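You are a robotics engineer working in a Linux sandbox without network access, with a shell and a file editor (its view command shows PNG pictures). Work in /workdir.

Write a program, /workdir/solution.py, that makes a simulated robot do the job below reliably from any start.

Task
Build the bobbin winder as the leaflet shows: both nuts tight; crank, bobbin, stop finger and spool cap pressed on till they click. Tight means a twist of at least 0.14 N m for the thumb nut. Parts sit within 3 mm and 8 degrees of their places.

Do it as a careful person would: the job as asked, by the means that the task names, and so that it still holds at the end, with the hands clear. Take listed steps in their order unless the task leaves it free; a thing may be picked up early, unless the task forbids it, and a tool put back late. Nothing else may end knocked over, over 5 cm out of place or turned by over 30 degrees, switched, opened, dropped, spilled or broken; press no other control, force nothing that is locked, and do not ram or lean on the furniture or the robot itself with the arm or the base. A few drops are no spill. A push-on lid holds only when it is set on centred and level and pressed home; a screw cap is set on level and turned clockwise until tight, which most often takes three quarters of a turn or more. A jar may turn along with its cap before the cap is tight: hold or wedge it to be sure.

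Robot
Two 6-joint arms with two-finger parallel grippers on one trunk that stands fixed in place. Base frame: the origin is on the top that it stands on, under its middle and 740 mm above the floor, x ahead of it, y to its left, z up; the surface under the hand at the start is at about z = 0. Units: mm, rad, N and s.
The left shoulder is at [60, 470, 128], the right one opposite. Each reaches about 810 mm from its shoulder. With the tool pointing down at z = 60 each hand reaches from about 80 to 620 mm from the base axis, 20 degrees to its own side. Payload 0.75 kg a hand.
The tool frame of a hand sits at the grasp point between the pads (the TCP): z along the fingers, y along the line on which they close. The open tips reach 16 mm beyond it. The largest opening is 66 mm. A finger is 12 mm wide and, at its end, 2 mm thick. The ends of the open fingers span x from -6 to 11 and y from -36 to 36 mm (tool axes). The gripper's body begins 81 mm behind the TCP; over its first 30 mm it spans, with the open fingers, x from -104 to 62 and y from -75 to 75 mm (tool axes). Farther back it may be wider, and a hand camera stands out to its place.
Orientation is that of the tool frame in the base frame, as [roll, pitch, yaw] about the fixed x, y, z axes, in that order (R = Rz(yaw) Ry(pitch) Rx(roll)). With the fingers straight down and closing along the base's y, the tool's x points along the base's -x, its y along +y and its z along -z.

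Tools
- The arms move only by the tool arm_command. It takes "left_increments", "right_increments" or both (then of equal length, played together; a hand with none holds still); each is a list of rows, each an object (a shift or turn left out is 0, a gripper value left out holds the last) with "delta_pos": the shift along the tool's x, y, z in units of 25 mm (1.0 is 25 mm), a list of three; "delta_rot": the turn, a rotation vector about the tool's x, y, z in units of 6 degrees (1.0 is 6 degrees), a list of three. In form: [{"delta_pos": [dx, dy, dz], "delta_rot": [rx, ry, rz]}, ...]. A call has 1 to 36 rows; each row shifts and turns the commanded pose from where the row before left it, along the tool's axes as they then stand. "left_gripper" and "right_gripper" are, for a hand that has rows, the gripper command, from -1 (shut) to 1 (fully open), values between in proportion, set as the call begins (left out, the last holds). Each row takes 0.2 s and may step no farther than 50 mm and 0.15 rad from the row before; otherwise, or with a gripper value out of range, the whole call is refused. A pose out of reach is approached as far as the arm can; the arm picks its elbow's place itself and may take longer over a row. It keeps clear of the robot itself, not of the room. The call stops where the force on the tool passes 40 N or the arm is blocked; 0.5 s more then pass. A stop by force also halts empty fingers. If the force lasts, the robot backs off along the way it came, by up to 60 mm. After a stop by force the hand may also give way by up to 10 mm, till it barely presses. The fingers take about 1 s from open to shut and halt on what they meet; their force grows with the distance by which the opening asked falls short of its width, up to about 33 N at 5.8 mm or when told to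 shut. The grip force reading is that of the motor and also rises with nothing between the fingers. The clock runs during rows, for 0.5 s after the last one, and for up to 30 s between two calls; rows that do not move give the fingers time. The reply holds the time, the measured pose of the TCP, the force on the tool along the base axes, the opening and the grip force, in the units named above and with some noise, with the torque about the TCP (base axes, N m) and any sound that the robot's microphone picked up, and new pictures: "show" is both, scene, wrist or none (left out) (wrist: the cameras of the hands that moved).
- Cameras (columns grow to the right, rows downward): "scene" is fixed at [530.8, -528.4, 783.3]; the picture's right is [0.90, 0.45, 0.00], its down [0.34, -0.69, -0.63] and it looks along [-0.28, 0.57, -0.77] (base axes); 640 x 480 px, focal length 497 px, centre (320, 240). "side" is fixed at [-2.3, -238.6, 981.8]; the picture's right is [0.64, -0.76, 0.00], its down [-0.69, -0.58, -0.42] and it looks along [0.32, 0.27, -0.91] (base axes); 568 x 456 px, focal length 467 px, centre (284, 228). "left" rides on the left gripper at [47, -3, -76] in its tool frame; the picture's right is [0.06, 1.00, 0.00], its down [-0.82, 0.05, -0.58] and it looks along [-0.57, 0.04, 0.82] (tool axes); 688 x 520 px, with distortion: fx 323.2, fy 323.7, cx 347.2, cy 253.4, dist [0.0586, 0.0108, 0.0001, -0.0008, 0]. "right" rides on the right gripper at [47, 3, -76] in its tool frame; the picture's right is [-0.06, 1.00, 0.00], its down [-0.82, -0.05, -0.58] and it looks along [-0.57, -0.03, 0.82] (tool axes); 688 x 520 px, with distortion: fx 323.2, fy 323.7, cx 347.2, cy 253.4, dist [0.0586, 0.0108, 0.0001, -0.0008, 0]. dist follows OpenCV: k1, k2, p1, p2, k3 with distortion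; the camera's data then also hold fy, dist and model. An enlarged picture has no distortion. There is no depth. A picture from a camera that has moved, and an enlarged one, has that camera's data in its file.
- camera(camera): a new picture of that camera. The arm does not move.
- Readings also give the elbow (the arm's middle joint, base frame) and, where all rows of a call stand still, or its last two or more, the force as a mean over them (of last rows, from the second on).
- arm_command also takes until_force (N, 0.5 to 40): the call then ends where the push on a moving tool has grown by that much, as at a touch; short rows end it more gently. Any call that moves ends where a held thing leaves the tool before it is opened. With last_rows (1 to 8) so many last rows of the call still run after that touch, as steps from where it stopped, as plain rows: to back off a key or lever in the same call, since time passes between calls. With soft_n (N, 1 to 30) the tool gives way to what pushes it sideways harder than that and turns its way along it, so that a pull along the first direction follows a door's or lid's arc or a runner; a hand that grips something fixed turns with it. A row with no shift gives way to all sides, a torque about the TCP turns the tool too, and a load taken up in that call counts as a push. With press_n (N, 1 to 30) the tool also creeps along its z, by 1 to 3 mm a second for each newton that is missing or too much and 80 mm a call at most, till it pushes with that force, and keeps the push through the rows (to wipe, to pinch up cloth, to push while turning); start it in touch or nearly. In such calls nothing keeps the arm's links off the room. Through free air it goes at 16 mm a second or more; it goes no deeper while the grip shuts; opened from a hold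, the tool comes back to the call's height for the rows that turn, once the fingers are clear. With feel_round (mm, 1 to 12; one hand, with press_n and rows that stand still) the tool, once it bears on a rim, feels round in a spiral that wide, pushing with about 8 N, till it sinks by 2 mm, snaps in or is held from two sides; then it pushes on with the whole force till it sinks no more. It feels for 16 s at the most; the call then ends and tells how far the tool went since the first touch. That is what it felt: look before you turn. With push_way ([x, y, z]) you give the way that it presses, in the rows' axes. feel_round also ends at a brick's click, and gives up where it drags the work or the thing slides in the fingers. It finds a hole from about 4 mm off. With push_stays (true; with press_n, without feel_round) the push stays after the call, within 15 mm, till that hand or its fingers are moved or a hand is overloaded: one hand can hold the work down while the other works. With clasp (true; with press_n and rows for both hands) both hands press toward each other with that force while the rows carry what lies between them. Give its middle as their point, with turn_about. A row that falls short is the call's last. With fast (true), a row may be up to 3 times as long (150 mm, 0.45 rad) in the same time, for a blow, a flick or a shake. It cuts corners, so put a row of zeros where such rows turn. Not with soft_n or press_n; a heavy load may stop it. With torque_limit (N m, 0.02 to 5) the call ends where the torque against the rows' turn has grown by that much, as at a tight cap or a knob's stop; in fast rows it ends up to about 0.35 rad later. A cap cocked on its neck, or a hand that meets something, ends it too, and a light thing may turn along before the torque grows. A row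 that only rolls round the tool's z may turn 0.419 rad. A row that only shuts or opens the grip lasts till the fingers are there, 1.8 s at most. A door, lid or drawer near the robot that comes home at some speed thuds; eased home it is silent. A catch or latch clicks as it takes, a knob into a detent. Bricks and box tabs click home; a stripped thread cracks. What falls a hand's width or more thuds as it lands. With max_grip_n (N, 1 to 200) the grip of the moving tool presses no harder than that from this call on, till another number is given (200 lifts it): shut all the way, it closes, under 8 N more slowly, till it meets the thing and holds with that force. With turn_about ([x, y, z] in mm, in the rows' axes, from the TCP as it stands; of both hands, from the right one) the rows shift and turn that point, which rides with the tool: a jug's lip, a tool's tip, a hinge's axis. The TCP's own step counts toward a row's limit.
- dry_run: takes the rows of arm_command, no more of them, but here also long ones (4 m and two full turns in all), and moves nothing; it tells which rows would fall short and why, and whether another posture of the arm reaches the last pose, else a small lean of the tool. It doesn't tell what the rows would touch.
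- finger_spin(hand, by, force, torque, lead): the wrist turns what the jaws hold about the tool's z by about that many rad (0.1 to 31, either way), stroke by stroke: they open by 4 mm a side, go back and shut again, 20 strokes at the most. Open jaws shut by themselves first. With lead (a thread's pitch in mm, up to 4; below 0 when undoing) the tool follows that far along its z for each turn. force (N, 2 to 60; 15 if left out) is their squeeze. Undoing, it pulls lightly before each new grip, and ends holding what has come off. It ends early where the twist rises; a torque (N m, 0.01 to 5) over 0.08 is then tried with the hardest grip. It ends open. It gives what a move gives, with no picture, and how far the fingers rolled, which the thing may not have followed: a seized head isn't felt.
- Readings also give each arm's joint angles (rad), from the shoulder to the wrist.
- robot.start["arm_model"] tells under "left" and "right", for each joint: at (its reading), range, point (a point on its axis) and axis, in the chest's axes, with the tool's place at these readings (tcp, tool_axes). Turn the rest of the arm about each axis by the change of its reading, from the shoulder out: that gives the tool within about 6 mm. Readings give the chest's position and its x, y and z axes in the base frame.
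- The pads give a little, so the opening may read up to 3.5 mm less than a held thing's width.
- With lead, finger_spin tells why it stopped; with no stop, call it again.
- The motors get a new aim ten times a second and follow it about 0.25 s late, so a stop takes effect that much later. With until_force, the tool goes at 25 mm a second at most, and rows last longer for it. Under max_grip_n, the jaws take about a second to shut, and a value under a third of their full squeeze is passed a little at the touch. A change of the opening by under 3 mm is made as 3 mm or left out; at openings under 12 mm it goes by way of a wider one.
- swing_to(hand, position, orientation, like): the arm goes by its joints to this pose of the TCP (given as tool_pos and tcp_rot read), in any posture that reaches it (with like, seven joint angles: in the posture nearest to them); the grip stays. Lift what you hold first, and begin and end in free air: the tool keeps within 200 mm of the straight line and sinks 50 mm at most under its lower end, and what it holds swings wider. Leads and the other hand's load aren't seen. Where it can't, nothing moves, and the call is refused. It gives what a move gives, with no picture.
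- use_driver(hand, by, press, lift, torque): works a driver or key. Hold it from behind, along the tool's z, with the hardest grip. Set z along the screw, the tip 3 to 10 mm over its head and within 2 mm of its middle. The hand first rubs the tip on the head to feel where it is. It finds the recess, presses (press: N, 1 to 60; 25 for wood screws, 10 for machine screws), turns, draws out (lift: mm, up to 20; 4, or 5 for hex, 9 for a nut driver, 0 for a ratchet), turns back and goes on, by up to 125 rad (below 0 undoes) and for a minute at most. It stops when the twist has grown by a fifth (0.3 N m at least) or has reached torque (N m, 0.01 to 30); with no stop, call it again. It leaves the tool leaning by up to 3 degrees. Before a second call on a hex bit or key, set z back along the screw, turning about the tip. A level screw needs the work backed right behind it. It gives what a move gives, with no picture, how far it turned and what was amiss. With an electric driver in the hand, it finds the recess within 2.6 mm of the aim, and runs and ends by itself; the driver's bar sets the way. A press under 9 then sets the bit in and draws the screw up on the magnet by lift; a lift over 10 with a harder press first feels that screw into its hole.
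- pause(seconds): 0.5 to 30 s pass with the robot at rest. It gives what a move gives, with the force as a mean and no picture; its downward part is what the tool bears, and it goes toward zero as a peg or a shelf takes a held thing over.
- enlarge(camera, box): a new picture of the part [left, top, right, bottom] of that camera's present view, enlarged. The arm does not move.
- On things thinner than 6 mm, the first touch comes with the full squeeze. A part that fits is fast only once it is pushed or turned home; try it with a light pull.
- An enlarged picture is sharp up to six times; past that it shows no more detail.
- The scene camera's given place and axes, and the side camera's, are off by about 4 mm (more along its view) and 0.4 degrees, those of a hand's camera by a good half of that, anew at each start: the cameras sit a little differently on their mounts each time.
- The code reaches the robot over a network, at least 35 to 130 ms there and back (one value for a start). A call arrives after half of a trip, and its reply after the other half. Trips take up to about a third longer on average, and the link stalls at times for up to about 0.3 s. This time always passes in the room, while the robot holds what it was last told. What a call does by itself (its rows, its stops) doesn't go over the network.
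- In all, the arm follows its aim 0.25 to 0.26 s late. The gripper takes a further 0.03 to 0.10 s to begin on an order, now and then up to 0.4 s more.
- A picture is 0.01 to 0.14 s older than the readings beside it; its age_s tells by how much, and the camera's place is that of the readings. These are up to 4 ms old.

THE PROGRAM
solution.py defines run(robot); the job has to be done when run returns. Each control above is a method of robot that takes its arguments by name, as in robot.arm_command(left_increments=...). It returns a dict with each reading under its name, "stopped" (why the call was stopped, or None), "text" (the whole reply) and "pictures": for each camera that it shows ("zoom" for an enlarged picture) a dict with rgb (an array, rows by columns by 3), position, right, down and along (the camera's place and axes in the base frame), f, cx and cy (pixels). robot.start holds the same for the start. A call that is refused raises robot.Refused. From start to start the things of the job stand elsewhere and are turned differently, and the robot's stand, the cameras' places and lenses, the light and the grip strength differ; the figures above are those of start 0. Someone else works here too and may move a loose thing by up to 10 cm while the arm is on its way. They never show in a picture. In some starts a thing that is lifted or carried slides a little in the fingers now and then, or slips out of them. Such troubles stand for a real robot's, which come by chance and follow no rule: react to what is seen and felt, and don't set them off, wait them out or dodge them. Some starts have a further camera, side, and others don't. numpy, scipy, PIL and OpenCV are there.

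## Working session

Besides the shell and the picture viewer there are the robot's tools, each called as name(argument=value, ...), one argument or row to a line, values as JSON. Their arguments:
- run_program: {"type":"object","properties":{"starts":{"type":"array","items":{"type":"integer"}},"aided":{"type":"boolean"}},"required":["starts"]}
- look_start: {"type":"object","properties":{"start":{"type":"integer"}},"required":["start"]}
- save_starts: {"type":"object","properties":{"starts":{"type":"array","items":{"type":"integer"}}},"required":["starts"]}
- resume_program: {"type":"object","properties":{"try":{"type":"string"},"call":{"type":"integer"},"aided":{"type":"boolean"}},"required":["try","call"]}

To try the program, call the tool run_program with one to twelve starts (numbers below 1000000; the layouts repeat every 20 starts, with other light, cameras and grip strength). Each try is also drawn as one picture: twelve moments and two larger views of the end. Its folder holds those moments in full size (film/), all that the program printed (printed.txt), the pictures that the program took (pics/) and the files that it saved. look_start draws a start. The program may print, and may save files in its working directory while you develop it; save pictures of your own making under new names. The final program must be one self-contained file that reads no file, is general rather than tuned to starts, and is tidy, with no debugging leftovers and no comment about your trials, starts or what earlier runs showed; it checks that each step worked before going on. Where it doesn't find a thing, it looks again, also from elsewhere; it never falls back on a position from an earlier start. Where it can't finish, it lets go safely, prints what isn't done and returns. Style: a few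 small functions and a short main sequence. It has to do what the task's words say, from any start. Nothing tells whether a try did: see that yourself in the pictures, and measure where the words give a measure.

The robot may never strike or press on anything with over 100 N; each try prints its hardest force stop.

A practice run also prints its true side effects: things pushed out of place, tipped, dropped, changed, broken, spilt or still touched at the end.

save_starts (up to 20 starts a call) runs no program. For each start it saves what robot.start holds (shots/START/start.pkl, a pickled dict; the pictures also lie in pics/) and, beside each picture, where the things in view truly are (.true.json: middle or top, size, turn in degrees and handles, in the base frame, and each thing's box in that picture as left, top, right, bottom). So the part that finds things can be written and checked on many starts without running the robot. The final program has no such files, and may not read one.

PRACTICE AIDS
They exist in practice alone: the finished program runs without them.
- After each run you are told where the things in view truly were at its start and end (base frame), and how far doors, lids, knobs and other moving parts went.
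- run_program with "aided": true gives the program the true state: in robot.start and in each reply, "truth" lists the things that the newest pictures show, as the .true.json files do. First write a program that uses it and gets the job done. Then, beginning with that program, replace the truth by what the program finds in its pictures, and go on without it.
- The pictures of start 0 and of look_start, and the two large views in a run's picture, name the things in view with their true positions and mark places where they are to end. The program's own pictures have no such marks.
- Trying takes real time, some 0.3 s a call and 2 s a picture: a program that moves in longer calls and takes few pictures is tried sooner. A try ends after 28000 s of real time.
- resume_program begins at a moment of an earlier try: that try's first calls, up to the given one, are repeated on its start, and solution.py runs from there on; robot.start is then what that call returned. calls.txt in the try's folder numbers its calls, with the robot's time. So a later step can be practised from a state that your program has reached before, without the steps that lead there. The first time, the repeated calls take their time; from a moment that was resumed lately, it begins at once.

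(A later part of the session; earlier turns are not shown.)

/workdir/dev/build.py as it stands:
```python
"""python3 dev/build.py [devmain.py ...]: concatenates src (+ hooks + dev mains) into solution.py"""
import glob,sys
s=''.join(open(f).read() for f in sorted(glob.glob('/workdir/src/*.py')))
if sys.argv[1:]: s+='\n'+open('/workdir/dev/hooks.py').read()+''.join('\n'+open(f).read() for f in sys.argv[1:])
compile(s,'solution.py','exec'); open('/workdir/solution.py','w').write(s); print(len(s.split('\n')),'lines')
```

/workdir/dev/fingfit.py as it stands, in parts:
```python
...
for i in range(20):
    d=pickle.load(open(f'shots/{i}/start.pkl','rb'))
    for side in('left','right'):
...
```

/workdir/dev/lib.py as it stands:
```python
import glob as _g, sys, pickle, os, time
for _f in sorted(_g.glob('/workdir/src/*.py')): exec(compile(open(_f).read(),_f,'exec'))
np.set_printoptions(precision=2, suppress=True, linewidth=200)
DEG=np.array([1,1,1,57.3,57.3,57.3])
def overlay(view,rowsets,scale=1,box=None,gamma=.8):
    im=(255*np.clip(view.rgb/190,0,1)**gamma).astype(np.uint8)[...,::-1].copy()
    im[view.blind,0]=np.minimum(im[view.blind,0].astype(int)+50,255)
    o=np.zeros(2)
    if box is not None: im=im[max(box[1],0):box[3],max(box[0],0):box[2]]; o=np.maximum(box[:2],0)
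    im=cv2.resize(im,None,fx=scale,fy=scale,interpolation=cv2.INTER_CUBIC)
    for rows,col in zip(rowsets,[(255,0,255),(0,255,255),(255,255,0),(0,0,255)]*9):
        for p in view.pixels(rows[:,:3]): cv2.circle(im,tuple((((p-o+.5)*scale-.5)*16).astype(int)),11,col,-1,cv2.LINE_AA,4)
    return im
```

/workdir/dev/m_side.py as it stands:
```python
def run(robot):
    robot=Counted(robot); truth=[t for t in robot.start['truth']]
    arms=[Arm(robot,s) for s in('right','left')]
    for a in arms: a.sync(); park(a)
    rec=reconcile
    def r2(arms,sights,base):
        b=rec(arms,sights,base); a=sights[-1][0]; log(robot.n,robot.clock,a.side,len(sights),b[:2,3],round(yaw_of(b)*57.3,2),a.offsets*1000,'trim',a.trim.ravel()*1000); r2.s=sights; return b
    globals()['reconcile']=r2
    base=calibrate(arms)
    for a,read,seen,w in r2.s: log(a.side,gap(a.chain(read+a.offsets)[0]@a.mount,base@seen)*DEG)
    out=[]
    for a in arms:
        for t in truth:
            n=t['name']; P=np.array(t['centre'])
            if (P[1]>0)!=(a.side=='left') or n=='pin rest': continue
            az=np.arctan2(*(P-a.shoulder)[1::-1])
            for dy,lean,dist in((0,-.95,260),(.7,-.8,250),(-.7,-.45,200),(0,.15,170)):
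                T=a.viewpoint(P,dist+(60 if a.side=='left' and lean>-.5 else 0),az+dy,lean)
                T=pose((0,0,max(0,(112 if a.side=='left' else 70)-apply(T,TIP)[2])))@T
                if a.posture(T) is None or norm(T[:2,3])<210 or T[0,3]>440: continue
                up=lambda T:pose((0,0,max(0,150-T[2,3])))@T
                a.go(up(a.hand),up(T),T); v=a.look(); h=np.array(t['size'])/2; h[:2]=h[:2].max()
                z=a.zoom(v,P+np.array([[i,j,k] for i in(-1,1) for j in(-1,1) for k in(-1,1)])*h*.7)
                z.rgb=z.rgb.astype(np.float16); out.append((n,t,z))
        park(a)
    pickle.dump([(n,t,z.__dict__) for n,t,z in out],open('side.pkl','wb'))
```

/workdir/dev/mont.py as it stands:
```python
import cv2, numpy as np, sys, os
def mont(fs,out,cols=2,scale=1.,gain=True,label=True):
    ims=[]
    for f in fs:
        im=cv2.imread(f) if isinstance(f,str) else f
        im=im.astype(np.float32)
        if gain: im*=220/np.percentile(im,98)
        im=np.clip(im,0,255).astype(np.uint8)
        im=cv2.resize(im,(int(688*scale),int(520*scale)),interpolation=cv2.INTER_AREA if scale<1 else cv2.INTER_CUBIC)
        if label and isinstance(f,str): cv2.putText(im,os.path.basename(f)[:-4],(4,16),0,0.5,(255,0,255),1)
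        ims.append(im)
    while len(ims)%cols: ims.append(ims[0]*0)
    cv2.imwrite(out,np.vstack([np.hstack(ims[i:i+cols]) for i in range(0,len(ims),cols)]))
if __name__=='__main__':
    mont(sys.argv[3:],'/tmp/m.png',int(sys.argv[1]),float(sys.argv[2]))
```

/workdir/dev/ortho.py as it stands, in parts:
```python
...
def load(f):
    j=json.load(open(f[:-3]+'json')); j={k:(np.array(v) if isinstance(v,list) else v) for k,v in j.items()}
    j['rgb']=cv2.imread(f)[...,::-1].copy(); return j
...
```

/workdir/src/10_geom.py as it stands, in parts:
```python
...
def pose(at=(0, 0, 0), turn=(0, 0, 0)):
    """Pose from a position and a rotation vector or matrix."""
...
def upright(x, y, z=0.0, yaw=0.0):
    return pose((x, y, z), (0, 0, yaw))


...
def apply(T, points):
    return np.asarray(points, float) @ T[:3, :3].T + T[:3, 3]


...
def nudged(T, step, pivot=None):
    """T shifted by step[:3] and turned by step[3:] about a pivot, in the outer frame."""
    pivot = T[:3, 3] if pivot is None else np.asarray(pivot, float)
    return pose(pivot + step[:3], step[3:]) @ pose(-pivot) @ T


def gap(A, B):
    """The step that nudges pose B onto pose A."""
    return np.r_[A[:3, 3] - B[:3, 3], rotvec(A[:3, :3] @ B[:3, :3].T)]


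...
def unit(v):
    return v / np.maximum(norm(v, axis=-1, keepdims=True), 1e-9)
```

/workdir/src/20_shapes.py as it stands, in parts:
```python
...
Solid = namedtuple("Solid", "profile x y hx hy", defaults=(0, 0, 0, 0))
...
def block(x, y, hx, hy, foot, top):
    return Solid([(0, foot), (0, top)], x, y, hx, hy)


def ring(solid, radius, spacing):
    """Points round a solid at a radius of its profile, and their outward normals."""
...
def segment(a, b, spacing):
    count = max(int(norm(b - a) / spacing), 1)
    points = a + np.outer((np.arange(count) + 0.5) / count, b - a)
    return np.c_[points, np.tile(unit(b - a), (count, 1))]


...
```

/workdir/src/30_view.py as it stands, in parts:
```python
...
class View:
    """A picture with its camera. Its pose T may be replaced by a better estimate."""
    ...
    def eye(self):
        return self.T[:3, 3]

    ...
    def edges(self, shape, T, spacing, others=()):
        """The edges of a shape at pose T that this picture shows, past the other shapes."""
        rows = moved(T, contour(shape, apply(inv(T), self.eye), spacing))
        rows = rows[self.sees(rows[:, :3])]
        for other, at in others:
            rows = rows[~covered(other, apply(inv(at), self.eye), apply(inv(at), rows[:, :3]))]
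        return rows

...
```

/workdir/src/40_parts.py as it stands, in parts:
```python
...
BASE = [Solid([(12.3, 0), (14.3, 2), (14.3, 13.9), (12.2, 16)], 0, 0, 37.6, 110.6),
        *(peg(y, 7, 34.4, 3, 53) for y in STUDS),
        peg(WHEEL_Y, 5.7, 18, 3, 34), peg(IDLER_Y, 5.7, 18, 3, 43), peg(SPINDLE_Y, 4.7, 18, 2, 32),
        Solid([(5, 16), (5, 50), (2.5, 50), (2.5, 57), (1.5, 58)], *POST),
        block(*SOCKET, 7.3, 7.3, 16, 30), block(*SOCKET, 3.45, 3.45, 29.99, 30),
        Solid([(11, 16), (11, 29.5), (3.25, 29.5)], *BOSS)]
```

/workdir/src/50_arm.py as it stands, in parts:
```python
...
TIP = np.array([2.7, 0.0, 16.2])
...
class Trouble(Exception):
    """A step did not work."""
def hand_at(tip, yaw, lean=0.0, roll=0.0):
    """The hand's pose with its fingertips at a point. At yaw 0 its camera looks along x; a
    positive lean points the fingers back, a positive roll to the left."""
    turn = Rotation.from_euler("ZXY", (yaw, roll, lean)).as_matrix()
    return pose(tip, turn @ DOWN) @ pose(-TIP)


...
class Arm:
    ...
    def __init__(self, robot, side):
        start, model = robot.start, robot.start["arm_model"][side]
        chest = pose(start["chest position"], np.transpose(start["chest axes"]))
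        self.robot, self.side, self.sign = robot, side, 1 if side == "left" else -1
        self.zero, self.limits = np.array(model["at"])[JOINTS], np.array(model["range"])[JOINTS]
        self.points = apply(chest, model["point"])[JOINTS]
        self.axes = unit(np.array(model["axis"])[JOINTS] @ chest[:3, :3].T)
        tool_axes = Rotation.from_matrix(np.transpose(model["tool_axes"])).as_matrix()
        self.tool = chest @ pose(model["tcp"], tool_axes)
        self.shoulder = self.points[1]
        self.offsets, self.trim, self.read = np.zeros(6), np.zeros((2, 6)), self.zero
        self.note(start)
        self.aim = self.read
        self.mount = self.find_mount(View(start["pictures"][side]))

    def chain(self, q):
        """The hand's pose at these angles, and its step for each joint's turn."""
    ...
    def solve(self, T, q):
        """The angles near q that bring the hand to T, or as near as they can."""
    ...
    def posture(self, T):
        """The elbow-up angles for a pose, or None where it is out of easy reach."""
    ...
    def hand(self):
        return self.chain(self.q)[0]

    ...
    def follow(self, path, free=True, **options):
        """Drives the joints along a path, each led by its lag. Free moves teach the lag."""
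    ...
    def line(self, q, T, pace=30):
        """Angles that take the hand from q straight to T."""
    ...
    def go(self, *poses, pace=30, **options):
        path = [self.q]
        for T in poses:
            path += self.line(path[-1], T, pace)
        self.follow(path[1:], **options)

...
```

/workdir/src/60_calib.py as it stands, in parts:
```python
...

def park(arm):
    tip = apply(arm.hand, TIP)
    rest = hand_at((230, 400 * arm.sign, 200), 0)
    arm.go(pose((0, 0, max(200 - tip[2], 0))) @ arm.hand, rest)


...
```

View /tmp/m.png

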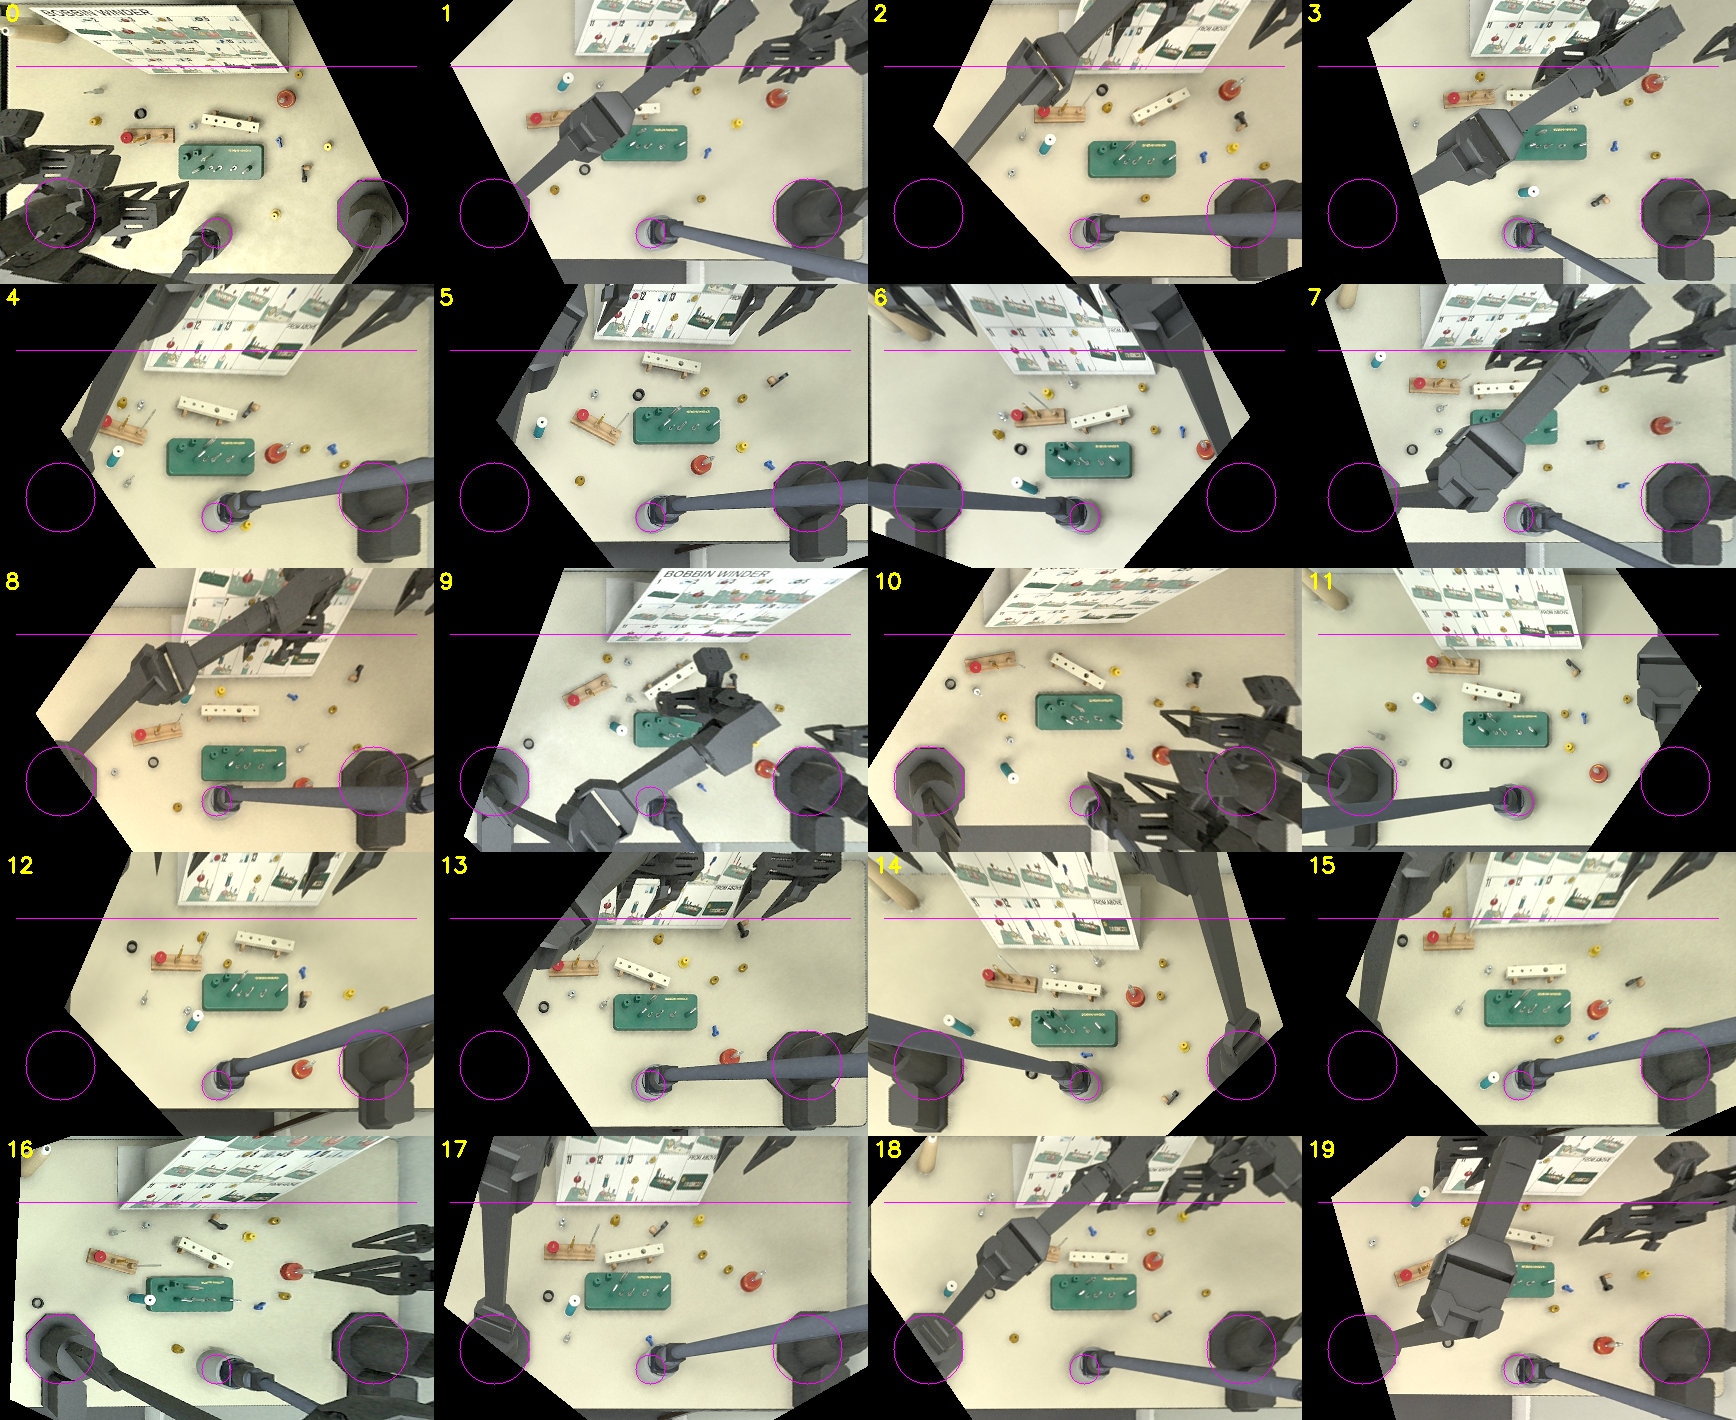

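```bash
cd /workdir && cat > /tmp/a.py <<'E'
import sys; sys.path.insert(0,'dev')
from lib import *
from mont import mont
ims=[]
POLE=[Solid([(45,0),(45,40),(32,40),(32,100),(18,100),(18,400)])]
for i,cam,B,box in((0,'scene',(220,-20),(100,60,340,300)),(11,'scene',(220,30),None),(5,'scene',(270,-70),None),(10,'scene',(270,30),None),(0,'scene',(220,-20),None),(14,'side',(170,30),None)):
    d=pickle.load(open(f'shots/{i}/start.pkl','rb')); v=View(d['pictures'][cam])
    rows=[v.edges(POLE,np.eye(4),4)]
    c=np.array([[262,-215,0],[262,215,0],[262+110,215,290],[262+110,-215,290]])+np.r_[B,0]
    rows.append(np.vstack([segment(a,b,10) for a,b in zip(c,np.roll(c,1,0))]))
    rows.append(np.vstack([v.edges([Solid([(105,0),(105,20),(72,20),(72,150)],60,470*s)],np.eye(4),8) for s in(1,-1)]))
    ims.append(overlay(v,rows,3 if box else 1,box,.55))
mont(ims,'/tmp/m.png',3,.95,gain=False)
E
python3 /tmp/a.py
```

```text
(no output)
```

View /tmp/m.png

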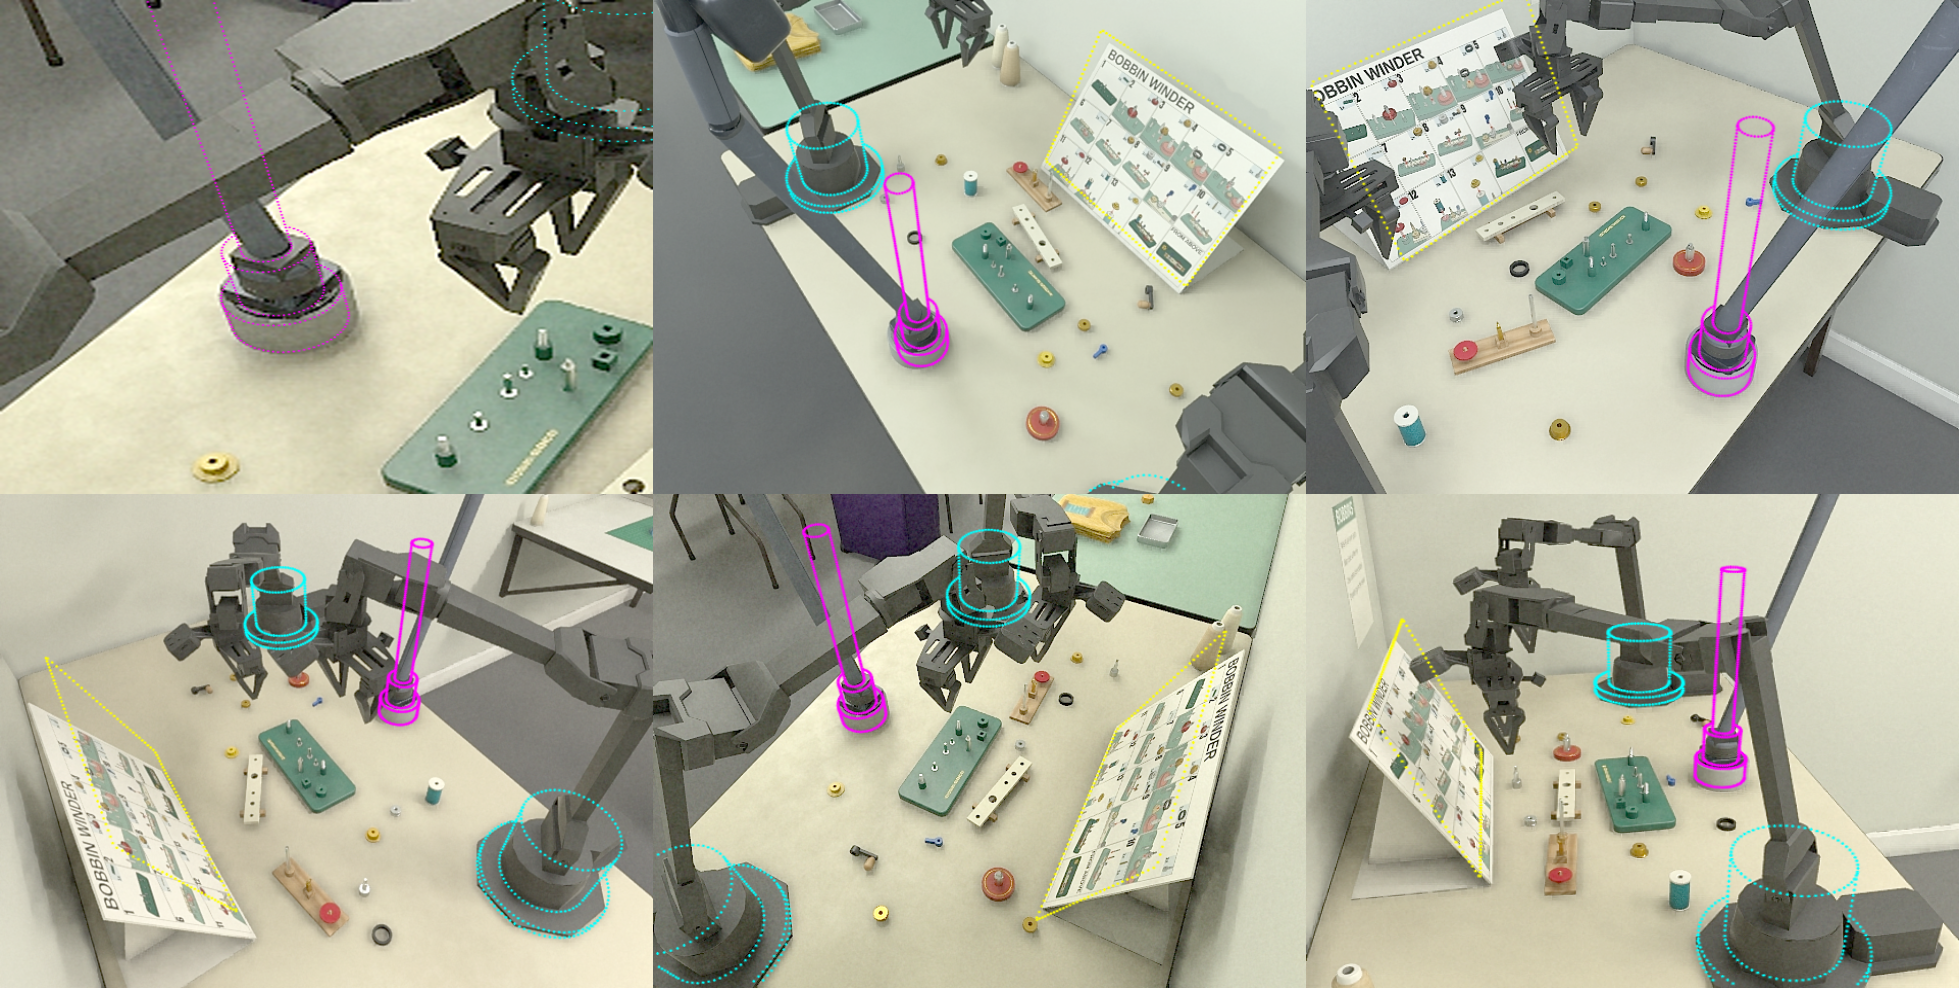

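```bash
cd /workdir && cat > /tmp/a.py <<'E'
import json,numpy as np,glob
R=[]
for i in range(20):
    T={}
    for f in glob.glob(f'shots/{i}/pics/*.true.json'):
        for t in json.load(open(f))['things']: T[(t['name'],tuple(t['centre']))]=t
    for (n,c),t in T.items():
        c=np.array(c[:2]); R.append((i,n,c,min(np.hypot(*(c-[60,470])),np.hypot(*(c-[60,-470]))),np.hypot(*c)))
for k,lab in((3,'shoulder'),(4,'pole')): print(lab,[(r[0],r[1],r[2].astype(int).tolist(),int(r[k])) for r in sorted(R,key=lambda r:r[k])[:9]])
print([(r[0],r[1],r[2].astype(int).tolist(),int(r[3])) for r in sorted(R,key=lambda r:-r[3])[:12]])
E
python3 /tmp/a.py
cat > src/55_bench.py <<'E'

# ------------------------------------------------------------------ keeping clear of things

FIXTURES = [Solid([(49, 0), (49, 48), (36, 48), (36, 110)]), block(-120, 0, 120, 22, 0, 500),
            *(Solid([(108, 0), (108, 22), (72, 22), (72, 90), (45, 90), (45, 500)], 60, y)
              for y in (470, -470))]
LEAFLET = [block(330 + z * 0.38, 0, 72, 220, 0, z + 20) for z in range(0, 280, 20)]
CELL, GRID_FROM, GRID_SIZE = 2, np.array([-300, -800]), (600, 800)


def cloud(shape, spacing=8):
    """Points on the level edges of a shape."""
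    rings = [(ring(solid, max(r, 0.1), spacing)[0], z) for solid in shape for r, z in solid.profile]
    return np.vstack([np.c_[xy, np.full(len(xy), z)] for xy, z in rings])


def hand_cloud(width):
    """Points on the fingers and on the underside of the gripper's body."""
    z = np.r_[16:-22:-3, -22:-81:-8]
    far, near, inner, outer = (np.interp(-z, (-16, 22, 48), ends) for ends in
                               ((-2, -16, -30), (8, 16, 33), (0, 4, 5), (3, 19, 26)))
    finger = np.vstack([np.c_[x, y + width / 2, z] for x in np.linspace(far, near, 4) for y in (inner, outer)])
    body = [(x, y, -81) for x in range(-104, 63, 8) for y in range(-72, 73, 8)]
    camera = [(x, y, -68) for x in range(36, 77, 8) for y in range(-24, 25, 8)]
    return np.vstack([finger, finger * (1, -1, 1), body, camera])


class Relief:
    """How high things stand on the table, each widened by a margin."""

    def __init__(self, things, margin):
        patches = []
        for shape, T in things:
            for solid in shape:
                for span in zip(solid.profile, solid.profile[1:]):
                    points = apply(T, cloud([solid._replace(profile=span)], 4 + 30 * (solid.hx > 30)))
                    cells = ((points[:, 1::-1] - GRID_FROM[::-1]) / CELL).round().astype(np.int32)
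                    patches.append((points[:, 2].max(), cv2.convexHull(cells)))
        grid = np.zeros(GRID_SIZE, np.float32)
        for top, hull in sorted(patches, key=lambda patch: patch[0]):
            cv2.fillConvexPoly(grid, hull, float(top))
        size = 2 * int(margin / CELL) + 1
        self.grid = cv2.dilate(grid, cv2.getStructuringElement(cv2.MORPH_ELLIPSE, (size, size)))

    def depth(self, points):
        """How far the points would have to rise to be clear."""
        cells = np.clip(((points[:, :2] - GRID_FROM) / CELL).round(), 0, np.subtract(GRID_SIZE, 1))
        return (self.grid[tuple(cells.astype(int).T)] - points[:, 2]).max()


def within_reach(arm, T):
    """T, shifted toward or away from the shoulder where the arm could not get there."""
    wrist = apply(T, (0, 0, -200)) - arm.shoulder
    out = norm(wrist[:2])
    limits = min(0.95 * wrist[2], 260), np.sqrt(max(598 ** 2 - wrist[2] ** 2, 0))
    return pose(np.r_[wrist[:2] * (np.clip(out, *limits) / out - 1), 0]) @ T


def route(arm, stops, relief, points, headroom):
    """Poses along straight lines through the stops, raised over what stands in the way."""
    path = [arm.q]
    for T in stops:
        path += arm.line(path[-1], T, 12)
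    poses = [arm.chain(q)[0] for q in path]
    level = np.array([T[2, 3] for T in poses])
    need = level + [max(relief.depth(apply(T, points)) + headroom, 0) for T in poses]
    need = np.where(need > level, need, 0)
    need = np.maximum(level, np.maximum(need, np.maximum(np.r_[need[1:], 0], np.r_[0, need[:-1]])))
    need = np.minimum(np.maximum.accumulate(need), np.maximum.accumulate(need[::-1])[::-1])
    return path, [pose((0, 0, rise)) @ T for T, rise in zip(poses, need - level)], need.max()


def travel(arm, T, things, load=np.zeros((0, 3)), **options):
    """Takes the hand to T, over or round the things. load holds points in the hand's frame."""
    relief, points = Relief(things, 12), np.vstack([hand_cloud(arm.width), load])
    middle = hand_at((250, 230 * arm.sign, 60), 0)
    ways = [route(arm, [T], relief, points, 14)]
    if ways[0][2] > max(T[2, 3], arm.hand[2, 3], 190) + 10:
        for turn in (arm.hand, T):
            via = pose(middle[:3, 3], turn[:3, :3])
            if arm.posture(via) is not None:
                ways.append(route(arm, [via, T], relief, points, 14))
    seeds, poses, top = min(ways, key=lambda way: way[2])
    if top > 380:
        raise Trouble("no way there")
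    poses = [arm.hand] + [within_reach(arm, raised) for raised in poses] + [T]
    seeds = [seeds[0]] + seeds + [seeds[-1]]
    steps = [gap(b, a) for a, b in zip(poses, poses[1:])]
    clock = np.r_[0, np.cumsum([max(norm(s[:3]) / 25, norm(s[3:]) / 0.12, 1e-6) for s in steps])]
    path = []
    for tick in np.linspace(0, clock[-1], int(clock[-1]) + 2)[1:]:
        k = min(np.searchsorted(clock, tick), len(steps)) - 1
        share = (tick - clock[k]) / (clock[k + 1] - clock[k])
        path.append(arm.solve(nudged(poses[k], share * steps[k]), seeds[k]))
    arm.follow(path, **options)
E
python3 - <<'E'
s=open('/workdir/src/60_calib.py').read()
s=s.replace('''    tip = apply(arm.hand, TIP)
    rest = hand_at((230, 400 * arm.sign, 200), 0)
    arm.go(pose((0, 0, max(200 - tip[2], 0))) @ arm.hand, rest)
''','''    travel(arm, hand_at((300, 380 * arm.sign, 170), 0), UNKNOWN)
''')
s=s.replace("def park(arm):","UNKNOWN = [(FIXTURES + [block(250, 0, 400, 700, 0, 95)], np.eye(4))]\n\n\ndef park(arm):")
open('/workdir/src/60_calib.py','w').write(s)
s=open('/workdir/dev/m_side.py').read()
s=s.replace("""                up=lambda T:pose((0,0,max(0,150-T[2,3])))@T
                a.go(up(a.hand),up(T),T); v""","""                d=max(Relief(things,12).depth(apply(T,hand_cloud(66)))+14,0)
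                if d>60: continue
                T=pose((0,0,d))@T
                if a.posture(T) is None: continue
                travel(a,T,things); v""")
s=s.replace("                T=pose((0,0,max(0,(112 if a.side=='left' else 70)-apply(T,TIP)[2])))@T\n","")
s=s.replace(" or norm(T[:2,3])<210 or T[0,3]>440","")
s=s.replace("    out=[]\n","    out=[]; truth=list({(t['name'],*t['centre']):t for t in truth+list(robot.truth.values())}.values())\n    things=[(FIXTURES,np.eye(4)),(BASE+LEAFLET,base)]+[([block(0,0,t['size'][0]/2,t['size'][1]/2+6*(t['name']=='crank'),0,t['foot_top_z'][1])],upright(*t['centre'][:2],0,np.radians(t['yaw']))) for t in truth if 'base' not in t['name']]\n")
s=s.replace("or n=='pin rest'","or 'base' in n").replace("dist+(60 if a.side=='left' and lean>-.5 else 0)","dist+(90 if t['size'][0]>100 else 0)").replace("((0,-.95,260),(.7,-.8,250),(-.7,-.45,200),(0,.15,170))","((0,-1.,190),(.9,-1.,190),(-.9,-.9,190),(.4,-.5,170),(0,.15,150))")
open('/workdir/dev/m_side.py','w').write(s)
E
python3 dev/build.py dev/m_side.py
```

```text
shoulder [(8, 'thumb nut', [170, -411], 124), (4, 'thumb nut', [150, -367], 136), (9, 'drive wheel', [101, -336], 140), (2, 'thumb nut', [199, -506], 143), (11, 'bobbin', [124, 340], 144), (5, 'stop finger', [152, -353], 148), (16, 'rubber tyre', [195, 537], 150), (9, 'rubber tyre', [177, 369], 154), (11, 'spindle', [200, 403], 155)]
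pole [(17, 'stop finger', [77, 11], 77), (4, 'spool cap', [-27, -82], 86), (14, 'stop finger', [94, -4], 94), (15, 'thread spool', [-3, 105], 105), (16, 'idler hub', [54, 111], 123), (3, 'thread spool', [123, -12], 123), (8, 'idler hub', [-11, 125], 125), (9, 'stop finger', [45, -149], 155), (14, 'rubber tyre', [39, 161], 165)]
[(19, 'thumb nut', [487, -14], 624), (1, 'bobbin', [467, -3], 619), (16, 'crank', [440, -12], 595), (13, 'idler hub', [445, -35], 580), (17, 'crank', [410, -10], 578), (19, 'bridge plate', [396, 1], 576), (1, 'crank', [459, -54], 576), (5, 'bridge plate', [451, -51], 573), (2, 'rubber tyre', [429, -37], 568), (18, 'stop finger', [403, -19], 566), (12, 'idler hub', [439, 54], 562), (6, 'spindle', [397, 27], 556)]
766 lines
```

run_program(
  starts=[0],
  aided=true,
)

```text
start 0: the program ran to its end; ended at 389 s after 206 calls; force stops 0; side effects: none; picture: runs/014_start0/film.png
truly, at the start (base frame, mm): drive wheel middle [409.0, -213.0, 24.0], turned -56.0 degrees; idler hub middle [338.0, 364.0, 7.0], turned 83.0 degrees; rubber tyre middle [362.0, 229.0, 5.0], turned -157.0 degrees; spindle middle [430.0, 352.0, 23.0], turned 24.0 degrees; bridge plate middle [338.0, -53.0, 16.0], turned -100.0 degrees; spool pin middle [296.0, 150.0, 49.0], turned -89.0 degrees; felt pad middle [294.0, 254.0, 20.0], turned -89.0 degrees; thread spool middle [203.0, 394.0, 26.0], turned -97.0 degrees; thread guide middle [295.0, 202.0, 32.0], turned -89.0 degrees; thumb nut middle [481.0, -251.0, 7.0], turned 100.0 degrees; thumb nut middle [266.0, -340.0, 7.0], turned 145.0 degrees; crank middle [185.0, -277.0, 8.0], turned 6.0 degrees; bobbin middle [325.0, 68.0, 6.0], turned 76.0 degrees; stop finger middle [277.0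, -193.0, 6.0], turned -72.0 degrees; spool cap middle [59.0, -181.0, 6.0], turned -130.0 degrees; pin rest middle [295.0, 202.0, 13.0], turned -89.0 degrees
truly, at the end (base frame, mm): drive wheel middle [409.0, -213.0, 24.0], turned -56.0 degrees; idler hub middle [338.0, 364.0, 7.0], turned 83.0 degrees; rubber tyre middle [362.0, 229.0, 5.0], turned -157.0 degrees; spindle middle [430.0, 352.0, 23.0], turned 24.0 degrees; bridge plate middle [338.0, -53.0, 16.0], turned -100.0 degrees; spool pin middle [296.0, 150.0, 49.0], turned -89.0 degrees; felt pad middle [294.0, 254.0, 20.0], turned -89.0 degrees; thread spool middle [203.0, 394.0, 26.0], turned -97.0 degrees; thread guide middle [295.0, 202.0, 32.0], turned -89.0 degrees; thumb nut middle [481.0, -251.0, 7.0], turned 100.0 degrees; thumb nut middle [266.0, -340.0, 7.0], turned 145.0 degrees; crank middle [185.0, -277.0, 8.0], turned 6.0 degrees; bobbin middle [325.0, 68.0, 6.0], turned 76.0 degrees; stop finger middle [277.0, -193.0, 6.0], turned -72.0 degrees; spool cap middle [59.0, -181.0, 6.0], turned -130.0 degrees; pin rest middle [295.0, 202.0, 13.0], turned -89.0 degrees
```

```bash
cd /workdir && tail -15 runs/014_start0/log.txt | cut -c1-200; cat > /tmp/a.py <<'E'
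import sys; sys.path.insert(0,'dev')
from lib import *
from mont import mont
S=pickle.load(open('runs/014_start0/side.pkl','rb')); ims=[]
for i,(n,t,d) in enumerate(S):
    v=View.__new__(View); v.__dict__=d; v.rgb=v.rgb.astype(np.float32); v.blind=v.blind&False
    el=np.degrees(np.arcsin(unit(v.eye-t['centre'])[2])); print(i,n,int(el),end='; ')
    im=overlay(v,[],gamma=.7); cv2.putText(im,f'{i} {int(el)}',(5,40),0,1.3,(255,0,255),2)
    if el<33: ims.append(im)
mont(ims,'/tmp/m.png',6,.47,gain=False)
E
python3 /tmp/a.py
```

```text
31 65.9 left 12 [222.77 -18.65] 0.33 [  8.17   9.66 -11.79 -46.09  14.52   2.69] trim [-0.75  0.16 -2.47 -0.65 -1.45 -2.95  2.06  4.87  5.64  0.84  3.69  0.57]
33 69.6 left 13 [222.56 -18.03] 0.32 [  7.51   7.27  -8.89 -44.82  13.48   1.76] trim [-1.21  2.04 -3.   -0.83 -1.8  -3.25  0.66  5.49  4.07  0.78  3.58 -0.33]
right [ 3.07 -1.83 -0.68  0.09  0.44 -0.  ]
right [-0.31 -0.44  0.31 -0.04 -0.16  0.07]
right [-0.3   1.19  1.24  0.16 -0.08 -0.01]
right [ 1.04  0.15 -0.95  0.23  0.57  0.21]
right [ 0.48 -1.24 -0.87  0.36  0.27  0.01]
right [-0.61 -0.11  0.61  0.   -0.26 -0.06]
right [-0.52 -0.26 -0.8  -0.22  0.   -0.1 ]
left [ 2.97  1.71 -0.77 -0.1   0.36 -0.09]
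left [-0.38  0.35  0.32 -0.05 -0.2   0.07]
left [ 0.44 -0.68 -0.56 -0.37  0.12 -0.13]
left [-0.23  0.49 -0.56 -0.36  0.08  0.02]
left [-0.23 -0.01  0.75  0.09 -0.06  0.14]
left [-0.41  0.44 -0.84  0.16 -0.12 -0.04]
0 drive wheel 20; 1 drive wheel 27; 2 drive wheel 50; 3 bridge plate 21; 4 bridge plate 27; 5 bridge plate 50; 6 thumb nut 21; 7 thumb nut 27; 8 thumb nut 49; 9 thumb nut 21; 10 thumb nut 26; 11 thumb nut 87; 12 crank 21; 13 crank 27; 14 crank 87; 15 stop finger 20; 16 stop finger 27; 17 stop finger 50; 18 stop finger 87; 19 spool cap 21; 20 spool cap 27; 21 spool cap 49; 22 spool cap 88; 23 idler hub 21; 24 idler hub 27; 25 idler hub 49; 26 idler hub 87; 27 rubber tyre 21; 28 rubber tyre 26; 29 rubber tyre 49; 30 rubber tyre 87; 31 spindle 21; 32 spindle 27; 33 spindle 50; 34 spindle 87; 35 spool pin 21; 36 spool pin 26; 37 spool pin 50; 38 spool pin 87; 39 felt pad 21; 40 felt pad 27; 41 felt pad 49; 42 felt pad 88; 43 thread spool 87; 44 thread guide 21; 45 thread guide 27; 46 thread guide 50; 47 thread guide 87; 48 bobbin 21; 49 bobbin 32; 50 bobbin 50; 51 bobbin 87; 52 pin rest 21; 53 pin rest 27; 54 pin rest 50; 55 pin rest 87; 
```

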